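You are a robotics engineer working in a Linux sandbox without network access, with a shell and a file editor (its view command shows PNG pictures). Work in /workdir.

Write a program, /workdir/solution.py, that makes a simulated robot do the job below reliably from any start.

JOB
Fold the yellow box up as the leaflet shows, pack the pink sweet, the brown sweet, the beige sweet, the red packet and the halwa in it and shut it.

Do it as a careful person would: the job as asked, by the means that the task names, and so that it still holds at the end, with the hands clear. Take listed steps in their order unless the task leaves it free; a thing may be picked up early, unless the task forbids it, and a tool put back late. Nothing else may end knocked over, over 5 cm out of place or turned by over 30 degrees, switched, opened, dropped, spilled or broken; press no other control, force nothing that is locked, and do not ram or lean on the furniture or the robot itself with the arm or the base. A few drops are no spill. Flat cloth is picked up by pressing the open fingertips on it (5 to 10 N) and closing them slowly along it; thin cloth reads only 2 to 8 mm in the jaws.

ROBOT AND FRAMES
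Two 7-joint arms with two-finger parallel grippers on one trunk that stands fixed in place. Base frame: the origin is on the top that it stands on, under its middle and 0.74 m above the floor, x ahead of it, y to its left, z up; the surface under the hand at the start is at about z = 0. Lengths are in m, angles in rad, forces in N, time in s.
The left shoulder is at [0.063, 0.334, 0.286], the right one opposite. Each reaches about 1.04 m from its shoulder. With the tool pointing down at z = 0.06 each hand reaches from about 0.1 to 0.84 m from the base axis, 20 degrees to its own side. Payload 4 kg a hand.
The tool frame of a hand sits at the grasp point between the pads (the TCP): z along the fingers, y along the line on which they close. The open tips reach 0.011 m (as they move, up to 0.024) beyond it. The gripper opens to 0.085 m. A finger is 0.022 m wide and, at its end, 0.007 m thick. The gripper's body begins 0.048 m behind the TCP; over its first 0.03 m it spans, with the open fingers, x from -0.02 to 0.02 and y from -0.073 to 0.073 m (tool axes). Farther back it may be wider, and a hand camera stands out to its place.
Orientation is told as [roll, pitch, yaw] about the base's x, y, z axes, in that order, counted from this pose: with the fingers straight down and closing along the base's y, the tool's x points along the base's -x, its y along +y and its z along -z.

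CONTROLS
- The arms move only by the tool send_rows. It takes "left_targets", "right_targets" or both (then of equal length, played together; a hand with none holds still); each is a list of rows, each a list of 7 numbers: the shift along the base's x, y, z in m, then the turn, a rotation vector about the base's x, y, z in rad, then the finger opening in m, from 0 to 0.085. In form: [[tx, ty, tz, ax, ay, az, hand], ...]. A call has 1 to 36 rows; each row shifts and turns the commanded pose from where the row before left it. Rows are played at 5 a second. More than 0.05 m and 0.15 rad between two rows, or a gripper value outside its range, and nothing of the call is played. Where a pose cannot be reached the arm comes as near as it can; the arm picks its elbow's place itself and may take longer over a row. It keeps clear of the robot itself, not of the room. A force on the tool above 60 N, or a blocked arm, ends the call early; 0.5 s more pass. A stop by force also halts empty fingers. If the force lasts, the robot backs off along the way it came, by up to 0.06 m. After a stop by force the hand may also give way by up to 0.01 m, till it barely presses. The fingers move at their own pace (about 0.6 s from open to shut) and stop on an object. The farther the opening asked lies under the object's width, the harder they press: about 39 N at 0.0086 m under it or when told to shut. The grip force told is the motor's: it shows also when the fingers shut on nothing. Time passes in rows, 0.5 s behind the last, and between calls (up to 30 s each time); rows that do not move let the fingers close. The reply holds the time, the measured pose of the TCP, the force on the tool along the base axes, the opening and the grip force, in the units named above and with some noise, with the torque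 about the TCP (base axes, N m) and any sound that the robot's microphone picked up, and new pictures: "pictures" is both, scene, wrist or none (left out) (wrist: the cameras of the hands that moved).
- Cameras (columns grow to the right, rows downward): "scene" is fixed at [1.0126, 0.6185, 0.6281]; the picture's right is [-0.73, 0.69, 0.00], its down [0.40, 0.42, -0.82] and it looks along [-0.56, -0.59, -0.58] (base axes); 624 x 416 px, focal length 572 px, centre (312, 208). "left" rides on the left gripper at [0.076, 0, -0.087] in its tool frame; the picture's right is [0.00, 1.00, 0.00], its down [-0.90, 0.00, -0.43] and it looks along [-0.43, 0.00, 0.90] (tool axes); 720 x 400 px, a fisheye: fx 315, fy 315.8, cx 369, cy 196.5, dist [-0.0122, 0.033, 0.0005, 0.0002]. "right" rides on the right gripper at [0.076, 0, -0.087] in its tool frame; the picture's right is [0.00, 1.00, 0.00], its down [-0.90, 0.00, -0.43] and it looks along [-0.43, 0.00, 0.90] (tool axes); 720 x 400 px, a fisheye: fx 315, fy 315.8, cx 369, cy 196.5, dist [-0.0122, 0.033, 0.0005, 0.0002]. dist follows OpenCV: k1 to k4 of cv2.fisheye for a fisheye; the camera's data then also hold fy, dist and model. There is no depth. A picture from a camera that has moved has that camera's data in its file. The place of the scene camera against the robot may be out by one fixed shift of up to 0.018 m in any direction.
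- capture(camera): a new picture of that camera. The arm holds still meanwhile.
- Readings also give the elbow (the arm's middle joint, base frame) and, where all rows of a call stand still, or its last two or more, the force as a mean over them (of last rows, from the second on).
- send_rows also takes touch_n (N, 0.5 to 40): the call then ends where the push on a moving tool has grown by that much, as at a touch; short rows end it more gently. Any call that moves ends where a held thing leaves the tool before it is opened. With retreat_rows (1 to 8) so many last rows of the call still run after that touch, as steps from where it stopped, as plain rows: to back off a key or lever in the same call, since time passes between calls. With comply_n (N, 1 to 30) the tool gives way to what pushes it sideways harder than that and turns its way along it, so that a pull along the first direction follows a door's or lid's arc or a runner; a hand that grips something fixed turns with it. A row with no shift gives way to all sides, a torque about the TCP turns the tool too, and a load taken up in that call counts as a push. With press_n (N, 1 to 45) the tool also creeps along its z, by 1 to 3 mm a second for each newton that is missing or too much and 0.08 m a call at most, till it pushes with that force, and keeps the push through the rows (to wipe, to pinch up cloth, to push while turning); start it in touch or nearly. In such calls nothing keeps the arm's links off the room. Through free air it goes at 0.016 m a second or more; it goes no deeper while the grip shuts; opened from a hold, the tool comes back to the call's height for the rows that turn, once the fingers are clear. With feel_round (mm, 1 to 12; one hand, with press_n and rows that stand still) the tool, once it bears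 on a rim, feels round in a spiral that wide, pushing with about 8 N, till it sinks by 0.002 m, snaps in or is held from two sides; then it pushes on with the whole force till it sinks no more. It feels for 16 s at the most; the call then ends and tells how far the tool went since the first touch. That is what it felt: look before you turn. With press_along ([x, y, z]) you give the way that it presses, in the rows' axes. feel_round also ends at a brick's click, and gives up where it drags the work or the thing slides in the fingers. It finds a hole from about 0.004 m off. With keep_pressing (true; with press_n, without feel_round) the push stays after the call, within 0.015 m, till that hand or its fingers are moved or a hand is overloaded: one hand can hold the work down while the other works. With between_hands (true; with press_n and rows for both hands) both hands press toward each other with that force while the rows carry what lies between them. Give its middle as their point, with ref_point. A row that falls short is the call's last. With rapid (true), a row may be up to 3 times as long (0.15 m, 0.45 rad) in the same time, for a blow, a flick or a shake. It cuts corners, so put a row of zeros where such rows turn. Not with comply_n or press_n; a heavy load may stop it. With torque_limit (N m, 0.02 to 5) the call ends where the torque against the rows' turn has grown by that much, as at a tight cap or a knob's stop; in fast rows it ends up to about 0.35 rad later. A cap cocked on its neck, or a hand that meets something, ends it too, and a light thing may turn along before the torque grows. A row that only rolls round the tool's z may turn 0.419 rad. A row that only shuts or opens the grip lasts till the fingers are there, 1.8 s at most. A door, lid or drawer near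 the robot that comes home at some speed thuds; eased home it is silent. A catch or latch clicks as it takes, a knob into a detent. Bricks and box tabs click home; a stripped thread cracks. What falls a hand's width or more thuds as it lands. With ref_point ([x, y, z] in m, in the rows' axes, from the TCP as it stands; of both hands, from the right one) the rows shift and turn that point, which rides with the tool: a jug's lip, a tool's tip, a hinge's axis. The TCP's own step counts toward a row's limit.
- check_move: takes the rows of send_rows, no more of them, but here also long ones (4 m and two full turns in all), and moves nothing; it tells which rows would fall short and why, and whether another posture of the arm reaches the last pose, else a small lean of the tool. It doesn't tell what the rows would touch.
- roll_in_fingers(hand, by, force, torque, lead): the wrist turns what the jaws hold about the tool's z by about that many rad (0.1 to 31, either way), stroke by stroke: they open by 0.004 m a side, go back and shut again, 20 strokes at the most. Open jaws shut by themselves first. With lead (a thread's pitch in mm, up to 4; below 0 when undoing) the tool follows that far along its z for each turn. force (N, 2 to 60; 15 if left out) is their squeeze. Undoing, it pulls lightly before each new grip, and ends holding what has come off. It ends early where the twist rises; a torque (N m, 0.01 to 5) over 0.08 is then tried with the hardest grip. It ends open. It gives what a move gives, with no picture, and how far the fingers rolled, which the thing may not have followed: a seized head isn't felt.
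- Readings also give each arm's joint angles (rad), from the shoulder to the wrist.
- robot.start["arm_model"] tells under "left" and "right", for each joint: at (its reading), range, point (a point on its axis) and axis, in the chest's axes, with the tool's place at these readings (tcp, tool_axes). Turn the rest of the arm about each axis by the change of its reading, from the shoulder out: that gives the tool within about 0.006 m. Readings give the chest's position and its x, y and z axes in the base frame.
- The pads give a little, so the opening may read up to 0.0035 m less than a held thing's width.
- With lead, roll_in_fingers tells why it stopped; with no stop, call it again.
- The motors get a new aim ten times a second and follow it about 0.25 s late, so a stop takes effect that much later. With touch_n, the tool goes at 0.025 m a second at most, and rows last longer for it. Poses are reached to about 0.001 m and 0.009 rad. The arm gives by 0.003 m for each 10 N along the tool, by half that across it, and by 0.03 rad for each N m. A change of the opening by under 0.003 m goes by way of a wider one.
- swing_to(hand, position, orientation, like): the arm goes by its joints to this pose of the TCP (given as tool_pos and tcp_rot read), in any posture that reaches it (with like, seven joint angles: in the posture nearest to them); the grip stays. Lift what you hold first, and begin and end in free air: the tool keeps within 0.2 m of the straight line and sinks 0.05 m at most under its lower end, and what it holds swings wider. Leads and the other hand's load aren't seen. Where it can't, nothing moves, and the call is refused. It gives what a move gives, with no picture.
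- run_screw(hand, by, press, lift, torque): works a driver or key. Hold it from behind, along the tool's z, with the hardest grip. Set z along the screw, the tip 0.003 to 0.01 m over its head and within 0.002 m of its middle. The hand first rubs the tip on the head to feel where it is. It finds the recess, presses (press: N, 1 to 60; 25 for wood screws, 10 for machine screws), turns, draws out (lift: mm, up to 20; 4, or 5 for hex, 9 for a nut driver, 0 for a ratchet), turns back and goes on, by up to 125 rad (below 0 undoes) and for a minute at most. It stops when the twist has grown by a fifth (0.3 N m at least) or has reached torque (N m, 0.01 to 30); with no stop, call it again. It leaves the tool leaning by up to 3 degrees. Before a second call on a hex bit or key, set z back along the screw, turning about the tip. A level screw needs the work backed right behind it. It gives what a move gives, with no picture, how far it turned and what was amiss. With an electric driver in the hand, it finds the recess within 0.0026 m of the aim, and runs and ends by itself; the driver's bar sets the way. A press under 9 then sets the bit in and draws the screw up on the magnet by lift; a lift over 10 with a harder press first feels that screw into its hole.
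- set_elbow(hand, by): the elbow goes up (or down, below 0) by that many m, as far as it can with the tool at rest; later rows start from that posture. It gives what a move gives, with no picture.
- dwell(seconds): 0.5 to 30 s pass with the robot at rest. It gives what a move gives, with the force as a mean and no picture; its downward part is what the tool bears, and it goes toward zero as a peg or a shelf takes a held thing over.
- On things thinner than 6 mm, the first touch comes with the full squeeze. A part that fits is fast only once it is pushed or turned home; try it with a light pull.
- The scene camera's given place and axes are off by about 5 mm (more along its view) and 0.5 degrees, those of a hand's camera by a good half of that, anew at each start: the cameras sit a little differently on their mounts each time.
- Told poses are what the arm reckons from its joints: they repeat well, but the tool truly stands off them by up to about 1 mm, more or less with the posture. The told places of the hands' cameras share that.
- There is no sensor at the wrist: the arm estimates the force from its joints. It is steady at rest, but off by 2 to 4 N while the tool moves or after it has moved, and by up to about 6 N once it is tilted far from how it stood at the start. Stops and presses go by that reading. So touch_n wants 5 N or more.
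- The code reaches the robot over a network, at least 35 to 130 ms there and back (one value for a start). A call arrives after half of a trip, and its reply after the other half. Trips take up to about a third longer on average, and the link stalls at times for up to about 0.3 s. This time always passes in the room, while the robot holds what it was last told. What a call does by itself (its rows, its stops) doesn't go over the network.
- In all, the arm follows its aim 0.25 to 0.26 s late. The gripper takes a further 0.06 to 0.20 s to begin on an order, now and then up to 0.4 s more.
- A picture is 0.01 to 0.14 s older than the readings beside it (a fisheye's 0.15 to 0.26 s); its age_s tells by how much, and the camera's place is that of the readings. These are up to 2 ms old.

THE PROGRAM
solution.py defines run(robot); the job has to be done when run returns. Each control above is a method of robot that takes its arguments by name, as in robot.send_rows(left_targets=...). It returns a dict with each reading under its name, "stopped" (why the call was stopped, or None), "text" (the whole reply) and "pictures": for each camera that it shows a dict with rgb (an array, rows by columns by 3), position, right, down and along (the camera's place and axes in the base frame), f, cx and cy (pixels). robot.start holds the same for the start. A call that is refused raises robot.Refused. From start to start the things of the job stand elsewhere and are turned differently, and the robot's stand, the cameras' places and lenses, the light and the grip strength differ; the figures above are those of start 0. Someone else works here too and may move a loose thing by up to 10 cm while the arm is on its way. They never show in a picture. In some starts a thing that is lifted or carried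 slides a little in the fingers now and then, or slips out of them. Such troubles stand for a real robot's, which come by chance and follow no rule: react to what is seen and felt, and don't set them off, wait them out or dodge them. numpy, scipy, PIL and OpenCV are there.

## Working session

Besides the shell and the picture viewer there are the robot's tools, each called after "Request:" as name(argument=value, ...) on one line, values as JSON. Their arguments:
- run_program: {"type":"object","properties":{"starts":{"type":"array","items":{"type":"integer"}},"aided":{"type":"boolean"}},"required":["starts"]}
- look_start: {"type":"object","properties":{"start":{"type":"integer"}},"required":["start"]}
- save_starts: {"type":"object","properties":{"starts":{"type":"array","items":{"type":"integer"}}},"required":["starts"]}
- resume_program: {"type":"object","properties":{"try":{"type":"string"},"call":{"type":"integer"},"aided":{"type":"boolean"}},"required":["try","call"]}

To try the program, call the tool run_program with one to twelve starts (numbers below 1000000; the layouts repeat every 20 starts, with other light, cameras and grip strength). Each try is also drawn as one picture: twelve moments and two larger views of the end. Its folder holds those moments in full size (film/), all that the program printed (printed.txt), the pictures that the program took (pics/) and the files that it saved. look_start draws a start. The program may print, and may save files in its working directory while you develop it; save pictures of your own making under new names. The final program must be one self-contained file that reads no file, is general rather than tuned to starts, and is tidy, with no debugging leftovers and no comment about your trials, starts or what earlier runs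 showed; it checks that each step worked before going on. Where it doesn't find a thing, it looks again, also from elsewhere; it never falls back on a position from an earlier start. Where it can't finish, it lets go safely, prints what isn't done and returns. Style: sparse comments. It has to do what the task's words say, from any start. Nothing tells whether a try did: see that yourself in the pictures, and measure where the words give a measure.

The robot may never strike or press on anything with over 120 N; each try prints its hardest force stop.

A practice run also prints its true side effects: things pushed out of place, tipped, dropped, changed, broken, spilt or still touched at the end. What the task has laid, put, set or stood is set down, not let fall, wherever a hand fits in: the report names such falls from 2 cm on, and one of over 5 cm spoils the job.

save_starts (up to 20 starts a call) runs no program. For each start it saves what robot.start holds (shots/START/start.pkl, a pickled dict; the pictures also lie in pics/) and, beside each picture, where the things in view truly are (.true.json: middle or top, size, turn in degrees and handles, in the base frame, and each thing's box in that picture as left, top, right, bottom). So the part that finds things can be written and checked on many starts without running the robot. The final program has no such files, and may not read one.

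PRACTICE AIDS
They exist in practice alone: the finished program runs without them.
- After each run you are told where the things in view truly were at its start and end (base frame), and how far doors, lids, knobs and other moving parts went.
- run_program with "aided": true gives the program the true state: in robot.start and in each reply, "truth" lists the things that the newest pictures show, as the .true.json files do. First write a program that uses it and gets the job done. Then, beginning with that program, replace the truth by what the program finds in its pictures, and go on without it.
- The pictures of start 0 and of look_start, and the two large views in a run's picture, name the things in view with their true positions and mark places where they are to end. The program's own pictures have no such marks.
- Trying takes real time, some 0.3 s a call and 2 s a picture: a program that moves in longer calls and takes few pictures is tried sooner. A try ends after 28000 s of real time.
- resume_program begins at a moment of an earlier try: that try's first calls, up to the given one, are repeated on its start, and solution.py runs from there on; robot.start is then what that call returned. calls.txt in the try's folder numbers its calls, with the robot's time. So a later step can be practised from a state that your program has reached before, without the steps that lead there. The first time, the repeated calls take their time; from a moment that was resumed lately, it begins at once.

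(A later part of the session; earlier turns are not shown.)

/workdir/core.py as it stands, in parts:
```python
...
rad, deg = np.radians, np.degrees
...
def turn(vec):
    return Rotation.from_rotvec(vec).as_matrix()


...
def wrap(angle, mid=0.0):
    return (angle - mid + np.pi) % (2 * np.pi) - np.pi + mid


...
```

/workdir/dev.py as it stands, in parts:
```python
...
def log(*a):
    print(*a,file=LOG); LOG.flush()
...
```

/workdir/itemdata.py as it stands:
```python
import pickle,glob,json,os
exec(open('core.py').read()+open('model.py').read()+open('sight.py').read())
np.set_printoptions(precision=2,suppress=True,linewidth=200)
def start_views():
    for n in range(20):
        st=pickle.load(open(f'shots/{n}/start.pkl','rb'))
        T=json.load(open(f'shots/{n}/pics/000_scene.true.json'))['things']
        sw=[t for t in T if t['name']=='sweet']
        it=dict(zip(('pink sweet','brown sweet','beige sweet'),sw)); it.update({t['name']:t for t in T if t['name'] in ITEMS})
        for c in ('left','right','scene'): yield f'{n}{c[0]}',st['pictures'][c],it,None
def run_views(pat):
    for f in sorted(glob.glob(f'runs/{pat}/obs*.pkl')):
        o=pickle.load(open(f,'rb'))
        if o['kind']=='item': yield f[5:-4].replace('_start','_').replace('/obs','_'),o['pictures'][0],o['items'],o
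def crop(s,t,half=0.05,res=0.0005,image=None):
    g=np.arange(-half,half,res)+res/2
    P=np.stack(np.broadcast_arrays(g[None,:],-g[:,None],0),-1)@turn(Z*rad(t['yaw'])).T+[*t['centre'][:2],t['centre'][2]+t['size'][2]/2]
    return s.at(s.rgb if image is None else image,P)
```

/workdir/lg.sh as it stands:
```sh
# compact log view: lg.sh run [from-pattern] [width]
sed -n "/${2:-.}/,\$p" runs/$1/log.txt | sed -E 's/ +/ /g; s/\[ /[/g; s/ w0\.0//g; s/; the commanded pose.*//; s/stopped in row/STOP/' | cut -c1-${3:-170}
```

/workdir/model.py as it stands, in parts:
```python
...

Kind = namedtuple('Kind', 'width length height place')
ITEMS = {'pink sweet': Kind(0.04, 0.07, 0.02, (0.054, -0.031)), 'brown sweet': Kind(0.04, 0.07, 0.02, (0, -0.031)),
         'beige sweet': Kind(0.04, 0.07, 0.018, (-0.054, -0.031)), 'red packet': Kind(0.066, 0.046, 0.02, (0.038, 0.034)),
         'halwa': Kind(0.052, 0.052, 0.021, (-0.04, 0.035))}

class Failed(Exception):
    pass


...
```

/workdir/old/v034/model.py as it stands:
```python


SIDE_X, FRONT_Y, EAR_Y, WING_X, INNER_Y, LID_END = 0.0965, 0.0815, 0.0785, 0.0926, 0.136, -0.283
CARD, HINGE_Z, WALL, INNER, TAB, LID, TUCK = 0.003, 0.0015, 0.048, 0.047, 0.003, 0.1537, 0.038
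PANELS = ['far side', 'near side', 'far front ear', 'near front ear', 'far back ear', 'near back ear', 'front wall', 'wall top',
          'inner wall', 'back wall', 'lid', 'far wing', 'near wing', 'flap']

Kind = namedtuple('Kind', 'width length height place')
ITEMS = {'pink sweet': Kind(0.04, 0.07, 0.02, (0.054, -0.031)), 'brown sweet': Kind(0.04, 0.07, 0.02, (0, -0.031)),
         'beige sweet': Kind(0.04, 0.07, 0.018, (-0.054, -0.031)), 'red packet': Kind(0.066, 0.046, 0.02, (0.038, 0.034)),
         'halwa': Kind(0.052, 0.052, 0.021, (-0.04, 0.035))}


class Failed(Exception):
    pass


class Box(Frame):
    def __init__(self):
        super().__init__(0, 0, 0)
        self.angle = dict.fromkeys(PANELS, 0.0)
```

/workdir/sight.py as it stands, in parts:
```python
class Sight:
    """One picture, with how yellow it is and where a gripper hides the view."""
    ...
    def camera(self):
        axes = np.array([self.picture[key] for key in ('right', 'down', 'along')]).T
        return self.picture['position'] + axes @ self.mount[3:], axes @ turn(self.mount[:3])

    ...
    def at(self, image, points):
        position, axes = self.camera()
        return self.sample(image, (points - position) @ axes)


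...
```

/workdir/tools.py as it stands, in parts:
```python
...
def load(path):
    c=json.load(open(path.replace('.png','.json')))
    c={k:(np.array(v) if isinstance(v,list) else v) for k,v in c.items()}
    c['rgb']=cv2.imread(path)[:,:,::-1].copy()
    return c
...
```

View /workdir/v/a.png

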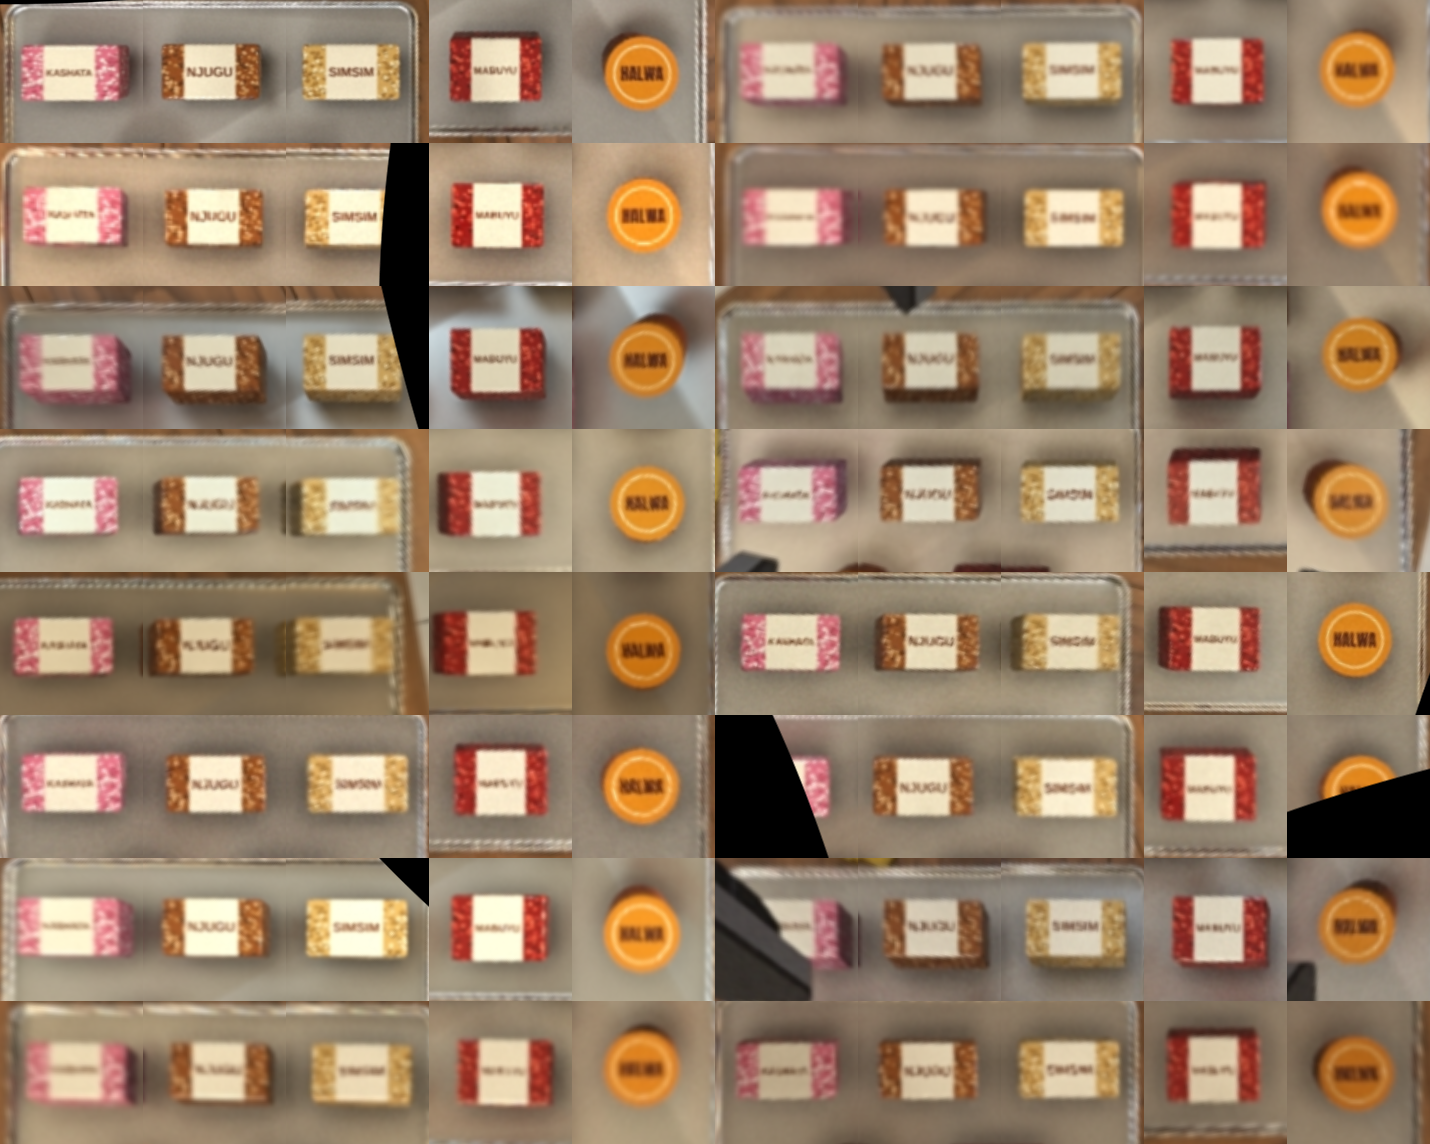

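```bash
cd /workdir && cat > /tmp/a.py <<'E'
exec(open('itemdata.py').read())
acc={n:[] for n in ITEMS}
for tag,p,it,o in list(run_views('034_start11'))[1:3]+[v for v in start_views() if v[0][-1]=='l']:
    s=Sight(p,np.zeros(6))
    for n in ITEMS:
        c=crop(s,it[n],half=0.04,res=0.001)
        if crop(s,it[n],half=0.036,res=0.002,image=np.float32(s.rgb.max(2)>60))[6:-6].min()>0.5: acc[n].append(c)
out=[]
for n,a in acc.items():
    a=np.array(a); m=np.exp(np.log(a+20).mean(0))-20; out.append(cv2.resize(m,None,fx=3.5,fy=3.5,interpolation=cv2.INTER_NEAREST))
    ends=np.log(np.concatenate([a[:,26:54,10:19],a[:,26:54,61:70]],2)+20).mean((1,2)); lab=np.log(np.concatenate([a[:,24:33,27:53],a[:,47:56,27:53]],2)+20).mean((1,2)); txt=np.log(a[:,38:42,27:53]+20).mean((1,2))
    print(n,len(a),'ends',np.exp(ends.mean(0))-20,'label',np.exp(lab.mean(0))-20,'text',np.exp(txt.mean(0))-20,'diff',(ends-lab).mean(0),(ends-lab).std(0),'chroma sd',(lab-lab.mean(1,keepdims=True)).std(0),'bright sd',lab.mean(1).std())
    print('  along',m[28:33,:,2].mean(0).round().astype(int)[2:40]); print('  across',m[:,30:50,1].mean(1).round().astype(int)[10:70])
print(m[12:40,38:42].mean(1).round().astype(int).T)
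cv2.imwrite('v/a.png',np.uint8(np.hstack(out)[:,:,::-1]))
E
python3 /tmp/a.py
```

```text
pink sweet 18 ends [212.56 134.54 138.22] label [234.21 222.31 191.38] text [202.36 178.47 148.38] diff [-0.09 -0.45 -0.29] [0.03 0.03 0.01] chroma sd [0.03 0.01 0.03] bright sd 0.08592663
  along [102 104 109 115 119 123 126 128 129 130 130 131 134 139 143 148 152 157 165 171 176 180 183 186 190 192 192 192 192 192 192 192 192 192 192 192 192 192]
  across [125 123 121 118 117 118 121 127 136 147 159 173 187 201 213 221 223 224 224 224 224 223 222 220 214 207 198 189 181 177 176 178 185 196 207 215 222 223 224 224 224 224 224 223 223 220 215 205 190
 172 154 140 128 120 117 117 118 120 122 123]
brown sweet 20 ends [155.3   98.49  55.  ] label [235.4  224.3  193.32] text [194.96 169.5  140.3 ] diff [-0.38 -0.72 -1.05] [0.04 0.09 0.15] chroma sd [0.02 0.01 0.02] bright sd 0.06974195
  along [ 75  71  66  61  56  52  48  45  42  41  41  41  42  44  48  54  62  73  89 111 135 156 172 183 190 193 194 195 195 195 194 194 194 194 194 194 195 195]
  across [126 124 122 120 120 122 125 130 140 153 168 184 199 210 218 223 226 226 227 227 226 226 223 219 213 204 194 183 175 168 165 170 179 188 200 210 220 225 226 226 226 226 225 225 224 222 217 206 188
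 164 142 124 113 106 104 105 107 109 111 114]
beige sweet 18 ends [202.58 164.3  100.26] label [236.35 225.07 194.85] text [189.73 162.64 133.74] diff [-0.14 -0.28 -0.58] [0.03 0.04 0.09] chroma sd [0.03 0.01 0.03] bright sd 0.070596606
  along [ 94  94  95  98 100 100  97  94  93  93  94  95  96  97  99 103 108 118 132 149 166 180 188 193 195 196 197 197 197 197 197 197 197 198 197 197 197 197]
  across [126 124 122 120 119 120 123 127 136 149 163 179 195 208 217 222 225 226 227 228 228 227 225 221 213 200 185 173 164 159 159 166 178 191 202 212 220 225 227 228 228 227 227 226 225 222 218 207 190
 168 149 135 125 118 115 115 116 117 119 121]
red packet 21 ends [162.57  57.95  45.81] label [237.13 224.04 193.72] text [201.12 175.66 146.53] diff [-0.34 -1.14 -1.18] [0.04 0.16 0.15] chroma sd [0.03 0.01 0.03] bright sd 0.06802247
  along [ 84  80  76  71  66  62  57  53  48  45  43  43  43  44  45  47  53  63  75  91 115 141 162 175 183 188 191 193 194 194 195 195 195 195 195 195 195 196]
  across [103 101 101 105 112 123 140 164 190 210 220 225 226 227 227 227 226 227 227 227 226 226 224 221 216 208 198 187 178 173 174 181 193 206 216 223 226 227 227 227 227 227 227 227 227 226 225 222 216
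 207 196 181 160 137 119 108 106 107 109 111]
halwa 19 ends [170.45 126.17  75.06] label [217.89 135.11  39.19] text [141.83  77.44  26.93] diff [-0.22 -0.06  0.47] [0.07 0.07 0.09] chroma sd [0.05 0.03 0.08] bright sd 0.08837902
  along [103 101  99  98  96  94  92  89  84  78  73  68  64  60  57  56  58  61  64  65  64  61  56  51  47  43  40  38  36  35  34  34  34  34  34  34  34  34]
  across [ 99  99 101 104 108 115 123 130 136 140 144 146 147 146 143 141 140 139 137 135 133 129 123 115 107  99  90  83  79  77  77  78  83  88  94 102 112 119 124 127 130 132 135 138 141 144 146 148 148
 148 145 140 134 130 128 127 127 127 127 128]
[[145 154 165 179 193 203 211 215 218 222 224 224 223 223 224 224 224 222 220 217 211 202 193 184 175 167 161 158]
 [104 106 110 117 126 134 139 142 144 146 146 143 140 139 139 138 137 135 133 131 126 120 114 108 102  96  92  90]
 [ 63  58  54  52  55  57  58  58  57  55  52  46  41  39  37  36  35  34  34  34  33  33  33  32  32  31  31  31]]
```

View /workdir/v/a.png

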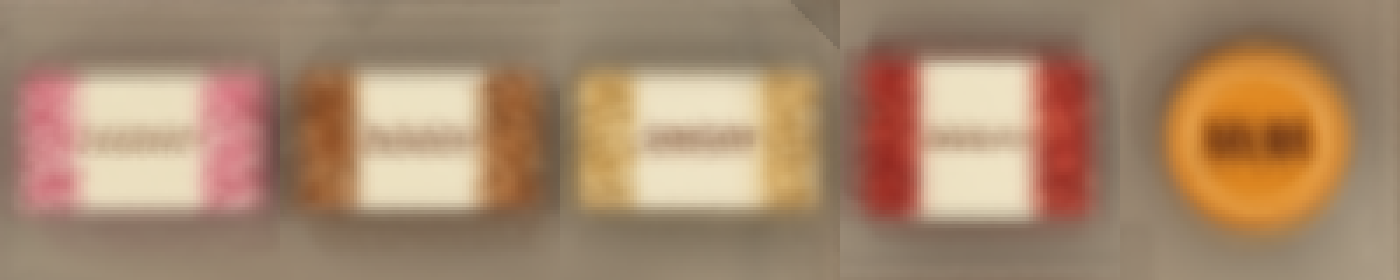

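```bash
cd /workdir && python3 - <<'E'
s=open('model.py').read()
a=s.index("Kind = namedtuple"); b=s.index("class Failed")
s=s[:a]+'''Kind = namedtuple('Kind', 'width length height colour place')
ITEMS = {'pink sweet': Kind(0.04, 0.07, 0.02, (216, 128, 136), (0.054, -0.03)),
         'brown sweet': Kind(0.04, 0.07, 0.02, (155, 92, 45), (0, -0.03)),
         'beige sweet': Kind(0.04, 0.07, 0.018, (203, 162, 94), (-0.054, -0.03)),
         'red packet': Kind(0.066, 0.046, 0.02, (160, 40, 32), (0.038, 0.034)),
         'halwa': Kind(0.052, 0.052, 0.021, (224, 134, 30), (-0.04, 0.035))}
LABEL, TRAY_Z = (236, 224, 194), 0.004


'''+s[b:]
open('model.py','w').write(s)
E
cat > things.py <<'E'


def tone(rgb):
    return np.log(np.float32(rgb) + 20)


def pattern(kind, yaw, step):
    """A thing's top as a small map, in the logarithms of its colours, and the weight of each cell."""
    cells = np.arange(-round(0.04 / step), round(0.04 / step) + 1) * step
    x, y = np.meshgrid(cells, cells)
    u, v = x * np.cos(yaw) + y * np.sin(yaw), y * np.cos(yaw) - x * np.sin(yaw)
    along, across = (abs(u), abs(v)) if kind.width > kind.length else (abs(v), abs(u))

    def inside(margin):
        return np.clip(0.5 + margin / 0.004, 0, 1)[..., None]

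    long, short = max(kind[:2]) / 2, min(kind[:2]) / 2
    if long == short:
        weight, label = inside(long - 0.002 - np.hypot(u, v)), 0.3 * inside(0.0015 - abs(np.hypot(u, v) - 0.02))
        text = inside(np.minimum(0.0155 - along, 0.0065 - across)) * [-0.5, -0.65, -0.1]
    else:
        weight, label = inside(np.minimum(long - along, short - across) - 0.001), inside(long / 2 - along)
        text = inside(np.minimum(0.016 - along, 0.003 - across)) * [-0.28, -0.4, -0.45]
    colours = tone(kind.colour) + label * (tone(LABEL) - tone(kind.colour)) + text
    return np.float32(colours), np.float32(weight[..., 0] / weight.sum())


def match(sight, kind, centre, span, step, yaws):
    """Where, round a point at the height of its top, a thing's pattern fits best: the fit (up to 1), x, y and yaw."""
    cells = np.arange(-span - 0.04, span + 0.04, step)
    points = np.stack(np.meshgrid(centre[0] + cells, centre[1] + cells, centre[2]), -1)[:, :, 0]
    position = sight.camera()[0]
    pixel = abs(position[2] - centre[2]) / sight.f
    smooth = cv2.GaussianBlur(sight.rgb, (0, 0), max(0.0013 / pixel - 0.6, 0.1))
    plan = tone(sight.at(smooth, points))
    margin, best = round(0.04 / step), (-1, *centre[:2], 0)
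    for yaw in yaws:
        colours, weight = pattern(kind, yaw, step)
        usual = np.tensordot(weight, colours)
        colours -= usual
        mean = cv2.filter2D(plan, -1, weight)
        shared = sum(cv2.filter2D(plan[..., c], -1, colours[..., c] * weight) for c in range(3))
        spread = cv2.filter2D((plan ** 2).sum(2), -1, weight) - (mean ** 2).sum(2) + np.tensordot(weight, colours ** 2).sum()
        fits = (2 * shared / (spread + 3 * np.maximum((mean - usual).var(2) - 0.004, 0)))[margin:-margin, margin:-margin]
        cell = np.unravel_index(fits.argmax(), fits.shape)
        best = max(best, (fits[cell], *points[cell[0] + margin, cell[1] + margin, :2], yaw))
    return best


def spot(sight, name, centre, span):
    """The named thing's place near a point under it, unless another kind fits there as well."""
    def near(kind, x, y, *grid):
        return match(sight, kind, (x, y, centre[2] + kind.height), *grid)

    _, x, y, yaw = near(ITEMS[name], *centre[:2], span, 0.0025, rad(range(0, 180, 12)))
    fit, x, y, yaw = near(ITEMS[name], x, y, 0.005, 0.001, yaw + rad(range(-9, 10, 2)))
    rival = max(near(kind, x, y, 0.008, 0.002, [yaw, yaw + np.pi / 2])[0] for other, kind in ITEMS.items() if other != name)
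    return fit, rival, x, y, yaw
E
cat > t_it.py <<'E'
exec(open('itemdata.py').read()+open('things.py').read())
import sys,time
views=[v for v in start_views() if v[0][-1] in sys.argv[1][1:]] if sys.argv[1][0]=='s' else list(run_views(sys.argv[1]))
for tag,p,it,o in views:
    s=Sight(p,np.zeros(6)); out=''; t0=time.time()
    for n in ITEMS:
        t=it[n]; c=np.array(t['centre']); z=c[2]-t['size'][2]/2
        vis=(crop(s,t,half=0.036,res=0.002,image=np.float32(s.rgb.max(2)>60))[8:-8]).mean()
        fit,rival,x,y,yaw=spot(s,n,(c[0]+0.03,c[1]-0.03,z),0.2)
        d=turn(Z*-rad(t['yaw']))@[x-c[0],y-c[1],0]*1000; dy=deg(wrap(2*(yaw-rad(t['yaw']+(0 if n=='red packet' else 90))))/2)
        out+=' |%s%.2f/%.2f %s'%(' ' if vis>0.95 else '~',fit,rival,'%+4.1f %+4.1f %+2.0f'%(d[0],d[1],dy) if np.hypot(*d[:2])<10 else '   WRONG    ')
    print('%4s'%tag[-4:],out,'%.1fs'%(time.time()-t0))
E
python3 t_it.py sl; python3 t_it.py 034_start11
```

```text
  0l  | 0.87/0.65 +1.1 +0.9 +2 | 0.93/0.72 +1.0 -0.1 +0 | 0.91/0.70 +0.1 +1.0 +0 | 0.93/0.91 +1.0 -0.1 +0 | 0.79/-0.05 -0.9 +1.1 +0 1.6s
  1l  | 0.85/0.67 -0.0 -0.0 +0 | 0.93/0.73 -1.0 -1.5 +0 |~0.69/0.69    WRONG     | 0.94/0.88 -2.5 -1.0 +0 | 0.80/-0.05 +0.0 -1.0 +0 1.5s
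  2l  | 0.81/0.75 +3.5 -2.5 +1 | 0.94/0.73 +1.5 -2.5 -1 | 0.89/0.74 +1.0 -2.5 -1 | 0.94/0.92 +1.0 -1.0 -1 | 0.77/0.02 +1.0 +2.5 +1 1.5s
  3l  | 0.85/0.65 -3.2 -2.7 +1 | 0.93/0.72 -2.9 -3.1 -1 |~0.72/0.92    WRONG     | 0.92/0.86 -2.7 -2.4 +1 | 0.81/0.00 +2.0 -1.8 +1 1.5s
  4l  | 0.84/0.67 +2.3 -1.4 -1 | 0.93/0.74 +0.9 -1.2 +1 | 0.91/0.73 +0.1 -1.8 -1 | 0.91/0.90 +0.6 -0.8 -1 | 0.76/0.01 +0.6 +1.7 +1 1.6s
  5l  | 0.84/0.66 -1.2 -3.3 -0 | 0.93/0.74 -2.5 -2.8 -0 | 0.90/0.70 -3.9 -3.5 -0 | 0.91/0.91 -3.2 -2.6 +0 | 0.79/-0.05 +2.8 -2.5 +0 1.5s
  6l  | 0.85/0.63 -0.9 +2.8 +1 | 0.93/0.87    WRONG     | 0.90/0.72 -1.6 +4.0 +1 | 0.87/0.93 -1.2 +5.5 +1 | 0.55/0.04 -5.5 -1.2 +1 1.5s
  7l  | 0.79/0.79 -5.9 -1.0 +1 | 0.94/0.74 -5.9 -1.0 +1 | 0.89/0.72 -7.6 -0.3 +1 | 0.92/0.91 -6.6 -0.1 +1 | 0.79/-0.01 -0.1 -5.1 +1 1.5s
  8l  | 0.81/0.66 +2.8 +0.9 -1 | 0.94/0.72 +1.3 +1.2 -1 | 0.89/0.69 +0.4 +1.5 -1 | 0.92/0.89 -0.4 +2.7 -1 | 0.81/-0.06 -2.1 +2.1 -1 1.5s
  9l  | 0.84/0.71 -0.7 +2.4 +0 | 0.94/0.73 +0.7 +1.2 +0 | 0.90/0.70 +0.5 +1.7 -2 | 0.94/0.91 +0.2 +2.7 +0 | 0.81/0.02 -1.0 -0.3 +0 1.5s
 10l  |~0.71/0.90    WRONG     | 0.94/0.73 -4.0 -0.8 -0 | 0.91/0.70 -3.2 -1.5 -0 | 0.93/0.90 -4.0 -0.8 +0 |~0.39/0.06    WRONG     1.5s
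 11l  |~0.70/0.87    WRONG     |~0.89/0.92    WRONG     | 0.89/0.70 +0.3 -3.5 -0 | 0.93/0.89 +0.3 -1.5 +0 |~0.25/0.27    WRONG     1.6s
 12l  | 0.88/0.67 -3.7 +1.8 -1 | 0.93/0.72 -1.9 +1.6 -1 | 0.90/0.67 -0.5 +1.7 -1 | 0.92/0.92 -1.8 +0.2 -1 | 0.81/-0.00 -1.5 -3.3 +1 1.5s
 13l  |~0.62/0.93    WRONG     | 0.93/0.73 +1.5 +1.0 +0 | 0.92/0.75 +2.5 +2.5 +0 | 0.92/0.91 +2.5 -0.0 +0 | 0.76/-0.03 -1.5 +1.5 -0 1.5s
 14l  | 0.87/0.70 +2.4 +1.3 -0 | 0.93/0.73 +2.4 +1.3 -0 | 0.92/0.72 +3.5 +0.4 -0 | 0.92/0.92 +2.5 +0.3 -2 | 0.83/-0.04 -1.3 +2.4 +0 1.5s
 15l  | 0.86/0.71 -1.0 -0.1 +3 | 0.94/0.74 -1.1 +0.9 +1 | 0.90/0.71 -1.8 +2.3 -1 | 0.92/0.92 -1.3 +2.3 +1 | 0.81/0.00 -1.3 -1.2 +1 1.4s
 16l  | 0.86/0.70 -0.9 +3.5 -0 | 0.94/0.73 +0.0 +2.5 -0 | 0.91/0.68 +0.0 +1.5 -0 | 0.92/0.91 +0.0 +2.5 +0 | 0.82/-0.06 -3.5 +0.1 +0 1.4s
 17l  | 0.86/0.65 +4.2 +0.5 +0 | 0.93/0.74 +5.1 +0.9 +0 |~0.75/0.93    WRONG     | 0.88/0.90 +5.6 +0.0 +0 | 0.78/0.01 +0.4 +4.7 +0 1.4s
 18l  | 0.84/0.72 +0.8 -1.6 +1 | 0.94/0.73 +0.8 -1.6 +1 | 0.91/0.71 +1.3 -0.7 +1 | 0.93/0.91 +0.9 -0.5 -1 | 0.77/0.00 +0.7 +1.3 +1 1.4s
 19l  |~0.60/0.69    WRONG     |~0.91/0.94    WRONG     |~0.69/0.62    WRONG     | 0.94/0.91 -6.8 +4.6 -1 | 0.79/0.01 -5.6 -7.1 +1 1.4s
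_012  |~0.45/0.59    WRONG     |~0.79/0.72    WRONG     |~0.53/0.65    WRONG     |~0.74/0.78    WRONG     |~0.21/0.27    WRONG     1.4s
_013  | 0.82/0.65 -1.2 -1.3 +2 | 0.93/0.73 -3.4 -0.8 -0 | 0.88/0.73 -4.1 +0.1 -0 | 0.94/0.89 -2.8 +0.9 +0 | 0.82/-0.03 -1.2 -1.3 +0 1.4s
_014  | 0.81/0.64 -2.8 -3.2 +2 | 0.78/0.70    WRONG     | 0.69/0.54 -7.7 -4.3 -0 |~0.76/0.78    WRONG     | 0.63/0.19 +1.9 -3.7 +0 1.5s
_015  | 0.76/0.62 -4.5 -2.6 +2 | 0.78/0.68    WRONG     |~0.57/0.56    WRONG     |~0.76/0.75    WRONG     |~0.33/-0.05    WRONG     1.5s
_016  |~0.53/0.76 -1.5 -1.5 -89 |~0.00/0.00    WRONG     |~0.00/0.00    WRONG     |~0.00/0.00    WRONG     |~0.00/0.00    WRONG     1.5s
_017  |~0.63/0.68    WRONG     |~0.00/0.00    WRONG     |~0.00/0.00    WRONG     |~0.00/0.00    WRONG     |~0.00/0.00    WRONG     1.5s
_018  |~0.42/0.39    WRONG     | 0.94/0.73 -2.8 -3.2 -0 | 0.69/0.68 -1.9 -3.0 -90 |~0.87/0.87 -3.9 -0.9 +2 | 0.79/0.03 +0.2 -1.0 +0 1.6s
_019  |~0.41/0.39    WRONG     | 0.91/0.71 -3.3 -3.3 -0 | 0.71/0.91    WRONG     |~0.76/0.77    WRONG     | 0.73/0.10 -0.7 -1.2 +0 1.7s
_020  |~0.59/0.85 -5.0 -4.0 +1 |~0.77/0.62 -2.5 -1.5 +87 |~0.00/0.00    WRONG     |~0.00/0.00    WRONG     |~0.00/0.00    WRONG     1.7s
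_021  |~0.60/0.80 -2.5 -4.0 +1 | 0.92/0.66 -1.0 -2.5 +1 |~0.00/0.00    WRONG     |~0.00/0.00    WRONG     |~0.00/0.00    WRONG     1.6s
_022  | 0.44/0.79    WRONG     | 0.85/0.75 -1.5 -2.5 -83 | 0.87/0.70 -1.9 -3.0 -0 | 0.93/0.90 -0.7 -1.2 +0 |~0.24/0.22    WRONG     1.6s
_023  | 0.53/0.54    WRONG     | 0.85/0.79    WRONG     | 0.83/0.67 -2.8 -3.2 -0 | 0.90/0.89 -1.5 -0.3 +0 |~0.24/0.30    WRONG     1.7s
_024  |~0.56/0.70    WRONG     |~0.92/0.70 -2.5 -4.0 +1 |~0.57/0.64    WRONG     |~0.00/0.00    WRONG     |~0.00/0.00    WRONG     1.7s
_025  |~0.59/0.83 -3.5 -6.5 +1 |~0.92/0.72 -1.5 -5.0 +1 |~0.66/0.90    WRONG     |~0.00/0.00    WRONG     |~0.00/0.00    WRONG     1.7s
_026  |~0.62/0.74    WRONG     |~0.70/0.74    WRONG     |~0.74/0.70    WRONG     | 0.93/0.89 -2.0 +2.1 +0 | 0.81/-0.04 -1.7 +0.6 +0 1.6s
_027  |~0.61/0.76    WRONG     |~0.63/0.76    WRONG     |~0.74/0.64    WRONG     | 0.82/0.84 -1.5 +2.2 +0 | 0.73/0.04 -3.0 +1.9 +0 1.6s
_028  |~0.60/0.51    WRONG     |~0.85/0.82    WRONG     |~0.61/0.59    WRONG     |~0.77/0.78 -1.0 +4.0 +3 |~0.06/0.17    WRONG     1.5s
_029  |~0.53/0.67    WRONG     | 0.91/0.71 -3.5 -1.5 -1 |~0.65/0.90    WRONG     | 0.90/0.92 -2.5 +1.5 -1 |~0.09/0.17    WRONG     1.5s
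_030  |~0.57/0.74    WRONG     |~0.72/0.60    WRONG     |~0.66/0.60    WRONG     |~0.67/0.71    WRONG     | 0.78/0.03 -1.9 -3.0 +0 1.5s
_031  |~0.57/0.70    WRONG     |~0.57/0.49    WRONG     |~0.49/0.52    WRONG     |~0.59/0.66    WRONG     | 0.68/0.14 -3.1 -2.2 +0 1.6s
_032  |~0.55/0.76    WRONG     |~0.92/0.90    WRONG     |~0.66/0.76    WRONG     |~0.90/0.92 -4.0 +1.5 +1 |~0.50/0.37 -3.1 -2.2 +0 1.5s
_033  |~0.57/0.65    WRONG     |~0.92/0.91    WRONG     |~0.61/0.65    WRONG     | 0.91/0.92 -4.0 +1.5 -1 |~0.72/0.44 -0.9 -2.8 +0 1.6s
```

```bash
cd /workdir && cat > things.py <<'E'


def tone(rgb):
    """Lightness, redness and yellowness, on a scale on which the light only adds a constant."""
    return np.log(np.float32(rgb) + 20) @ np.float32([[0.4, 2, 0], [0.4, -2, 1.2], [0.4, 0, -1.2]])


def pattern(kind, yaw, step):
    """A thing's top as a small map of tones, and the weight of each cell."""
    cells = np.arange(-round(0.04 / step), round(0.04 / step) + 1) * step
    x, y = np.meshgrid(cells, cells)
    u, v = x * np.cos(yaw) + y * np.sin(yaw), y * np.cos(yaw) - x * np.sin(yaw)
    along, across = (abs(u), abs(v)) if kind.width > kind.length else (abs(v), abs(u))

    def inside(margin):
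        return np.clip(0.5 + margin / 0.006, 0, 1)[..., None]

    long, short = max(kind[:2]) / 2, min(kind[:2]) / 2
    if long == short:
        weight, label = inside(long - 0.004 - np.hypot(u, v)), 0.3 * inside(0.001 - abs(np.hypot(u, v) - 0.02))
        text = inside(np.minimum(0.0155 - along, 0.0065 - across)) * [0.4, 0.48, 0.1]
    else:
        weight, label = inside(np.minimum(long - along, short - across) - 0.002), inside(long / 2 - along)
        text = inside(np.minimum(0.016 - along, 0.003 - across)) * [0.2, 0.3, 0.34]
    return tone((kind.colour + label * np.subtract(LABEL, kind.colour)) * (1 - text)), np.float32(weight[..., 0] / weight.sum())


def match(sight, kind, centre, span, step, yaws):
    """Where, round a point at the height of its top, a thing's pattern fits best: the fit (up to 1), x, y and yaw."""
    fine, every = np.arange(-span - 0.04, span + 0.04, 0.001), np.s_[::round(step * 1000), ::round(step * 1000)]
    points = np.stack(np.meshgrid(centre[0] + fine, centre[1] + fine, centre[2]), -1)[:, :, 0]
    plan, points = tone(cv2.GaussianBlur(sight.at(sight.rgb, points), (0, 0), 1.8)[every]), points[every]
    margin, best = round(0.04 / step), (-1, *centre[:2], 0)
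    for yaw in yaws:
        tones, weight = pattern(kind, yaw, step)
        usual = np.tensordot(weight, tones)
        tones -= usual
        mean = cv2.filter2D(plan, -1, weight)
        shared = sum(cv2.filter2D(plan[..., c], -1, tones[..., c] * weight) for c in range(3))
        spread = cv2.filter2D((plan ** 2).sum(2), -1, weight) - (mean ** 2).sum(2) + np.tensordot(weight, tones ** 2).sum()
        cast = np.maximum(((mean - usual) ** 2 * [0.1, 0.5, 0.5]).sum(2) - 0.03, 0)
        fits = (2 * shared / (spread + cast))[margin:-margin, margin:-margin]
        cell = np.unravel_index(fits.argmax(), fits.shape)
        best = max(best, (fits[cell], *points[cell[0] + margin, cell[1] + margin, :2], yaw))
    return best


def spot(sight, name, centre, span):
    """The named thing's place near a point under it, unless another kind fits there as well."""
    def near(kind, x, y, *grid):
        return match(sight, kind, (x, y, centre[2] + kind.height), *grid)

    _, x, y, yaw = near(ITEMS[name], *centre[:2], span, 0.003, rad(range(0, 180, 12)))
    fit, x, y, yaw = near(ITEMS[name], x, y, 0.005, 0.001, yaw + rad(range(-9, 10, 2)))
    rival = max(near(kind, x, y, 0.008, 0.002, [yaw, yaw + np.pi / 2])[0] for other, kind in ITEMS.items() if other != name)
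    return fit, rival, x, y, yaw
E
python3 t_it.py sl; python3 t_it.py 034_start11
```

```text
  0l  | 0.93/0.57 +1.1 +0.9 +2 | 0.95/0.75 +1.0 -0.1 +0 | 0.94/0.68 +0.1 +1.0 +0 | 0.93/0.75 +1.0 -0.1 +0 | 0.82/-0.12 -0.9 +1.1 +2 1.2s
  1l  | 0.94/0.65 -0.0 -0.0 +0 | 0.96/0.73 -1.0 -2.0 +0 |~0.73/0.96    WRONG     | 0.95/0.69 -2.0 -1.0 +0 | 0.86/-0.11 +0.0 -1.0 +0 1.2s
  2l  | 0.92/0.59 +3.0 -2.0 +1 | 0.96/0.75 +2.0 -2.0 -1 | 0.94/0.72 +1.0 -3.0 -1 | 0.94/0.75 +1.0 -1.0 -1 | 0.72/-0.05 +1.0 +2.0 +1 1.2s
  3l  | 0.92/0.57 -2.7 -3.6 +1 | 0.93/0.74 -2.7 -3.6 +1 |~0.80/0.64 -5.4 -2.6 +3 | 0.92/0.72 -3.2 -2.7 +1 | 0.86/-0.07 +2.2 -2.3 +1 1.1s
  4l  | 0.92/0.57 +2.6 -1.8 +1 | 0.93/0.78 +1.2 -1.6 -1 | 0.93/0.64 -0.2 -1.4 +1 | 0.90/0.77 +0.4 -2.2 +1 | 0.85/-0.08 +1.0 +2.0 +1 1.2s
  5l  | 0.94/0.64 -1.9 -3.1 -0 | 0.95/0.77 -2.3 -2.2 -0 | 0.93/0.61 -3.7 -3.9 -0 | 0.89/0.80 -3.6 -1.7 +0 | 0.87/-0.12 +3.1 -1.9 +2 1.2s
  6l  | 0.93/0.56 -0.0 +4.1 +1 | 0.94/0.78 -0.0 +4.1 +1 | 0.95/0.67 -2.2 +3.6 -1 | 0.82/0.86 -1.5 +6.5 +1 | 0.60/-0.09 -5.6 -1.7 +1 1.2s
  7l  | 0.93/0.63 -4.9 -0.9 +1 | 0.95/0.73 -5.7 -2.0 +1 | 0.92/0.67 -8.1 -0.4 +1 | 0.89/0.77 -7.1 -0.2 +1 | 0.82/-0.09 -0.1 -5.1 +1 1.2s
  8l  | 0.94/0.61 +3.4 +1.2 -1 | 0.94/0.76 +1.2 +0.7 -1 | 0.92/0.65 +0.2 +1.0 -1 | 0.90/0.76 -0.2 +3.2 -1 | 0.90/-0.13 -2.4 +2.7 +1 1.2s
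  9l  | 0.94/0.58 -0.6 +1.9 +0 | 0.96/0.74 +0.7 +1.2 +0 | 0.94/0.70 +0.4 +2.2 +0 | 0.94/0.75 +0.1 +3.2 +0 | 0.85/-0.10 -1.0 -0.3 +0 1.1s
 10l  |~0.65/0.93    WRONG     | 0.96/0.76 -4.0 -0.8 -0 | 0.94/0.68 -3.6 -1.7 -0 | 0.94/0.75 -4.0 -0.8 +0 |~0.23/0.12    WRONG     1.2s
 11l  |~0.66/0.92    WRONG     |~0.73/0.92    WRONG     | 0.93/0.68 -0.3 -3.1 -0 | 0.92/0.73 +0.2 -1.0 +0 |~0.19/0.08    WRONG     1.2s
 12l  | 0.93/0.56 -3.1 +2.6 -1 | 0.96/0.75 -1.5 +1.3 -1 | 0.95/0.68 -0.1 +1.4 -1 | 0.93/0.77 -1.5 +1.3 -1 | 0.86/-0.05 -1.2 -2.9 -1 1.2s
 13l  |~0.69/0.91    WRONG     | 0.93/0.77 +2.0 +1.0 +0 | 0.94/0.66 +2.0 +2.0 +0 | 0.91/0.77 +2.0 -0.0 +0 | 0.88/-0.11 -2.0 +2.0 -0 1.2s
 14l  | 0.92/0.59 +2.9 +1.4 -0 | 0.94/0.76 +3.0 +0.4 -2 | 0.95/0.68 +3.0 +0.4 -2 | 0.90/0.79 +3.0 +0.4 +0 | 0.83/-0.13 -1.4 +2.9 +0 1.2s
 15l  | 0.93/0.60 -1.1 +0.9 +1 | 0.94/0.76 -1.1 +0.9 -1 | 0.94/0.69 -2.3 +1.7 -1 | 0.91/0.79 -1.4 +2.8 -1 | 0.86/-0.14 -0.9 -1.1 +1 1.2s
 16l  | 0.93/0.60 +0.1 +4.0 -0 | 0.96/0.74 +0.1 +3.0 -0 | 0.95/0.68 +0.0 +2.0 +2 | 0.93/0.77 +0.1 +4.0 +0 | 0.86/-0.15 -3.0 +0.1 +0 1.2s
 17l  | 0.94/0.62 +4.0 +0.9 +0 | 0.95/0.75 +4.9 +1.4 +0 |~0.75/0.95    WRONG     | 0.89/0.78 +5.4 +0.5 +0 | 0.87/-0.05 -0.0 +4.5 +0 1.2s
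 18l  | 0.94/0.61 +1.2 -1.9 +1 | 0.96/0.74 +1.2 -1.9 +1 | 0.94/0.69 +0.4 -1.4 +1 | 0.93/0.75 +0.9 -0.5 +1 | 0.79/-0.07 +1.0 +1.7 +1 1.2s
 19l  |~0.66/0.93    WRONG     |~0.75/0.93    WRONG     |~0.71/0.67    WRONG     | 0.94/0.75 -6.0 +5.4 -1 | 0.81/-0.04 -5.1 -6.9 -1 1.2s
_012  |~0.53/0.66    WRONG     |~0.84/0.60    WRONG     |~0.57/0.75    WRONG     |~0.56/0.54    WRONG     |~0.17/0.06    WRONG     1.2s
_013  | 0.93/0.58 -1.7 -1.4 -0 | 0.95/0.73 -2.9 -0.7 -0 | 0.93/0.70 -4.1 +0.1 -0 | 0.94/0.73 -3.4 +1.3 +0 | 0.86/-0.13 -0.7 -1.2 +0 1.2s
_014  | 0.93/0.60 -2.2 -3.6 -0 | 0.73/0.56    WRONG     | 0.75/0.48 -7.3 -3.7 +0 |~0.46/0.93    WRONG     | 0.76/-0.01 +1.9 -3.7 -2 1.2s
_015  | 0.88/0.57 -3.4 -2.8 -0 | 0.76/0.56    WRONG     |~0.61/0.59    WRONG     |~0.43/0.74    WRONG     |~0.27/-0.03    WRONG     1.1s
_016  |~0.68/0.53 -4.0 -2.0 +1 |~0.00/0.00    WRONG     |~0.00/0.00    WRONG     |~0.00/0.00    WRONG     |~0.00/0.00    WRONG     1.1s
_017  |~0.85/0.80 -3.0 -3.0 +1 |~0.00/0.00    WRONG     |~0.00/0.00    WRONG     |~0.00/0.00    WRONG     |~0.00/0.00    WRONG     1.2s
_018  |~0.33/0.65 +4.0 -6.0 +13 | 0.95/0.73 -2.5 -2.6 -0 | 0.74/0.95    WRONG     |~0.78/0.75 -3.7 -1.9 -2 | 0.86/-0.08 +0.2 -1.0 +0 1.2s
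_019  |~0.14/0.37    WRONG     | 0.92/0.75 -3.4 -2.8 -0 | 0.75/0.92    WRONG     |~0.54/0.54 -4.9 -1.1 +0 | 0.85/-0.03 -0.7 -1.2 +0 1.2s
_020  |~0.84/0.84 -4.0 -4.0 +1 |~0.84/0.59 -4.0 -2.0 +1 |~0.00/0.00    WRONG     |~0.00/0.00    WRONG     |~0.00/0.00    WRONG     1.2s
_021  |~0.86/0.79 -2.0 -4.0 +1 | 0.95/0.65 -1.0 -2.0 +1 |~0.00/0.00    WRONG     |~0.00/0.00    WRONG     |~0.00/0.00    WRONG     1.2s
_022  | 0.52/0.76 +2.0 -1.0 +1 | 0.83/0.74 +1.0 -1.0 -1 | 0.93/0.70 -1.5 -2.4 -0 | 0.92/0.73 -1.0 -0.2 +0 |~0.19/0.06    WRONG     1.2s
_023  | 0.26/0.65    WRONG     | 0.65/0.46    WRONG     | 0.89/0.67 -3.4 -2.8 -0 | 0.89/0.74 -1.2 +0.7 +0 |~0.20/0.16    WRONG     1.2s
_024  |~0.84/0.80 -3.0 -7.0 +1 |~0.94/0.64 -2.0 -4.0 +1 |~0.64/0.65 -4.0 -1.0 +3 |~0.00/0.00    WRONG     |~0.00/0.00    WRONG     1.2s
_025  |~0.86/0.80 -3.0 -7.0 +1 |~0.94/0.67 -2.0 -5.0 +1 |~0.77/0.75 -3.0 -2.0 +1 |~0.00/0.00    WRONG     |~0.00/0.00    WRONG     1.3s
_026  |~0.49/0.77    WRONG     |~0.74/0.77    WRONG     |~0.77/0.74    WRONG     | 0.92/0.72 -2.6 +2.5 +0 | 0.87/-0.11 -2.2 +0.5 +0 1.2s
_027  |~0.45/0.74    WRONG     |~0.71/0.74    WRONG     |~0.74/0.72    WRONG     | 0.80/0.71 -1.9 +3.7 +0 | 0.84/-0.07 -2.4 +1.5 +0 1.2s
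_028  |~0.55/0.42    WRONG     |~0.69/0.45    WRONG     |~0.52/0.54    WRONG     |~0.73/0.74 -1.0 +5.0 +5 |~0.03/0.04    WRONG     1.2s
_029  |~0.82/0.77 -5.0 -3.0 +1 | 0.93/0.63 -3.0 -1.0 -1 |~0.64/0.93    WRONG     | 0.90/0.79 -2.0 +2.0 +1 |~0.06/0.13    WRONG     1.2s
_030  |~0.35/0.69    WRONG     |~0.52/0.31    WRONG     |~0.44/0.49    WRONG     |~0.32/0.48    WRONG     | 0.86/-0.09 -1.5 -2.4 +0 1.2s
_031  |~0.34/0.58    WRONG     |~0.42/0.24    WRONG     |~0.23/0.38    WRONG     |~0.26/0.57    WRONG     | 0.82/-0.03 -3.4 -2.8 +0 1.2s
_032  |~0.62/0.69 -6.0 -5.0 +3 |~0.78/0.90    WRONG     |~0.68/0.75    WRONG     |~0.90/0.78 -4.0 +2.0 -1 |~0.65/0.17 -3.4 -2.8 -2 1.2s
_033  |~0.62/0.91    WRONG     |~0.85/0.56 -4.0 -5.0 -5 |~0.76/0.76 -4.0 -1.0 +1 | 0.91/0.78 -4.0 +2.0 +1 |~0.83/0.22 -1.5 -2.4 +0 1.2s
```

```bash
cd /workdir && ls runs | tr '\n' ' '; ls runs/034_start11 | grep -v obs | tr '\n' ' '; cat > /tmp/a.py <<'E'
import pickle,glob,cv2,numpy as np
ims=[]
for k in (24,25,28,29,32,33,34,35):
    o=pickle.load(open(f'runs/034_start11/obs{k:03d}.pkl','rb'))
    p=o['pictures'][0]; im=p['rgb'][:,:,::-1].copy(); cv2.putText(im,f"{k} {o.get('name')}",(5,25),0,0.8,(0,255,255),2); ims.append(im)
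cv2.imwrite('v/a.png',np.vstack([np.hstack(ims[i:i+2]) for i in range(0,8,2)]))
E
python3 /tmp/a.py; sh lg.sh 034_start11 'LOOK back wall' 150 | head -60
```

```text
002_start0 003_start0 004_start0 004_start4 005_start0 005_start10 005_start4 005_start6 006_start17 006_start3 007_start17 007_start3 008_start3 009_start3 010_start11 010_start2 010_start3 010_start9 011_start3 012_start3 013_start11 013_start3 013_start9 014_start11 015_start11 016_start11 017_start11 018_start11 019_start11 020_start11 021_start11 022_start11 023_start11 024_start11 025_start11 026_start11 027_start11 028_start11 029_start11 030_start0 030_start11 030_start18 030_start2 030_start4 030_start7 031_start11 032_start11 033_start11 034_start11 calls.txt film film.png log.txt pics printed.txt solution.py # LOOK back wall,lid (573 -49 0 t0) fbe=85 bw=42 lid=43
 407.5 pack l[-104 270 189] e1 F[0 0 0] w84.8 
# item halwa [0.318, 0.361, 0.015] -103.0 0 [-255. 410. 15.]
 409.0 pack l[-124 410 189] e1 F[-1 -1 -1] w84.8 
# item halwa [0.318, 0.361, 0.015] -103.0 0 [-255. 410. 15.]
 412.3 pack_item l[-278 501 100] e1 F[-1 -1 1] w62.1 
# item pink sweet [0.296, 0.451, 0.014] -13.0 0 [-277. 500. 14.]
 414.0 pack_item l[-277 500 45] e1 F[1 1 1] w62.1 
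# item pink sweet [0.296, 0.451, 0.014] -13.0 0 [-277. 500. 14.]
 419.0 pack_item l[-276 502 18] e6 F[-1 0 0] w62.1 left hand out of reach, approached as far as the arm can: row 5 (row 5: joint 4, 7 at its end (1 is
 420.0 pack_item l[-276 502 19] e7 F[-2 -2 0] w40.0 
 grip pink sweet 0.04 6.1
 425.4 pack_item l[55 -29 78] e6 F[-1 -1 -1] w40.0 
# item pink sweet [0.628, -0.077, 0.073] -90.0 0 [55. -28. 73.]
 427.5 pack_item l[55 -30 17] e6 F[1 -2 -1] w40.0 
 429.3 pack_item l[55 -30 106] e6 F[0 -1 -1] w45.6 
# item pink sweet [0.629, -0.077, 0.013] -90.0 0 [56. -28. 13.]
 434.1 pack_item l[-183 478 106] e6 F[0 -2 -2] w62.1 
# item brown sweet [0.389, 0.429, 0.014] -13.0 0 [-184. 478. 14.]
 435.2 pack_item l[-183 478 51] e6 F[-1 0 1] w62.1 
# item brown sweet [0.389, 0.429, 0.014] -13.0 0 [-184. 478. 14.]
 436.9 pack_item l[-183 478 18] e6 F[-1 1 0] w62.1 
 437.9 pack_item l[-183 478 19] e6 F[0 0 -2] w40.0 
 grip brown sweet 0.04 5.9
 443.2 pack_item l[0 -32 79] e7 F[-1 0 -2] w40.0 
# item brown sweet [0.574, -0.078, 0.075] -90.0 1 [1. -29. 75.]
 445.3 pack_item l[0 -31 17] e5 F[-1 1 -1] w40.0 
 447.1 pack_item l[0 -31 106] e6 F[0 0 -1] w45.6 
# item brown sweet [0.574, -0.077, 0.013] -90.0 0 [1. -28. 13.]
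 450.8 pack_item l[-92 457 106] e5 F[0 -1 -1] w62.7 
# item beige sweet [0.481, 0.408, 0.013] -13.0 0 [-92. 457. 13.]
 451.9 pack_item l[-92 457 51] e6 F[-1 -2 0] w62.7 
# item beige sweet [0.481, 0.408, 0.013] -13.0 0 [-92. 457. 13.]
 453.6 pack_item l[-92 457 18] e6 F[-1 0 1] w62.7 
 454.7 pack_item l[-92 458 18] e6 F[-2 -1 -1] w40.0 
 grip beige sweet 0.04 7.3
 459.3 pack_item l[-54 -32 77] e5 F[0 0 -1] w40.0 
# item beige sweet [0.519, -0.081, 0.073] -90.0 0 [-54. -32. 73.]
 461.4 pack_item l[-54 -32 17] e5 F[-2 -1 0] w40.0 
 463.0 pack_item l[-54 -31 106] e6 F[0 0 -2] w45.6 
# item beige sweet [0.519, -0.08, 0.012] -90.0 0 [-54. -31. 12.]
 467.1 pack_item l[-158 387 106] e6 F[0 0 -1] w85.1 
# item red packet [0.416, 0.339, 0.014] -13.0 0 [-157. 388. 14.]
 469.0 pack_item l[-158 387 50] e6 F[-1 -2 0] w85.1 
# item red packet [0.416, 0.339, 0.014] -13.0 0 [-157. 388. 14.]
 470.7 pack_item l[-158 388 18] e6 F[-1 -1 1] w85.1 
 471.7 pack_item l[-158 388 19] e6 F[0 0 -2] w65.9 
 grip red packet 0.0659 9.5
 475.7 pack_item l[38 33 77] e5 F[-2 0 -1] w65.9 
# item red packet [0.611, -0.015, 0.074] 0.0 0 [38. 34. 74.]
 478.0 pack_item l[38 33 17] e6 F[-2 0 1] w65.9 
 480.4 pack_item l[38 33 105] e5 F[-1 0 -1] w72.3 
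# item red packet [0.611, -0.015, 0.013] 0.0 0 [38. 34. 13.]
 484.6 pack_item l[-255 408 105] e6 F[0 -1 -1] w73.6 
# item halwa [0.318, 0.361, 0.015] -103.0 0 [-255. 410. 15.]
 486.1 pack_item l[-256 408 50] e6 F[-2 0 0] w73.6 
# item halwa [0.318, 0.361, 0.015] -103.0 0 [-255. 410. 15.]
 487.8 pack_item l[-255 409 17] e5 F[1 -1 0] w73.6 
 488.8 pack_item l[-256 408 19] e6 F[0 0 -1] w51.5 
 grip halwa 0.0515 13.6
```

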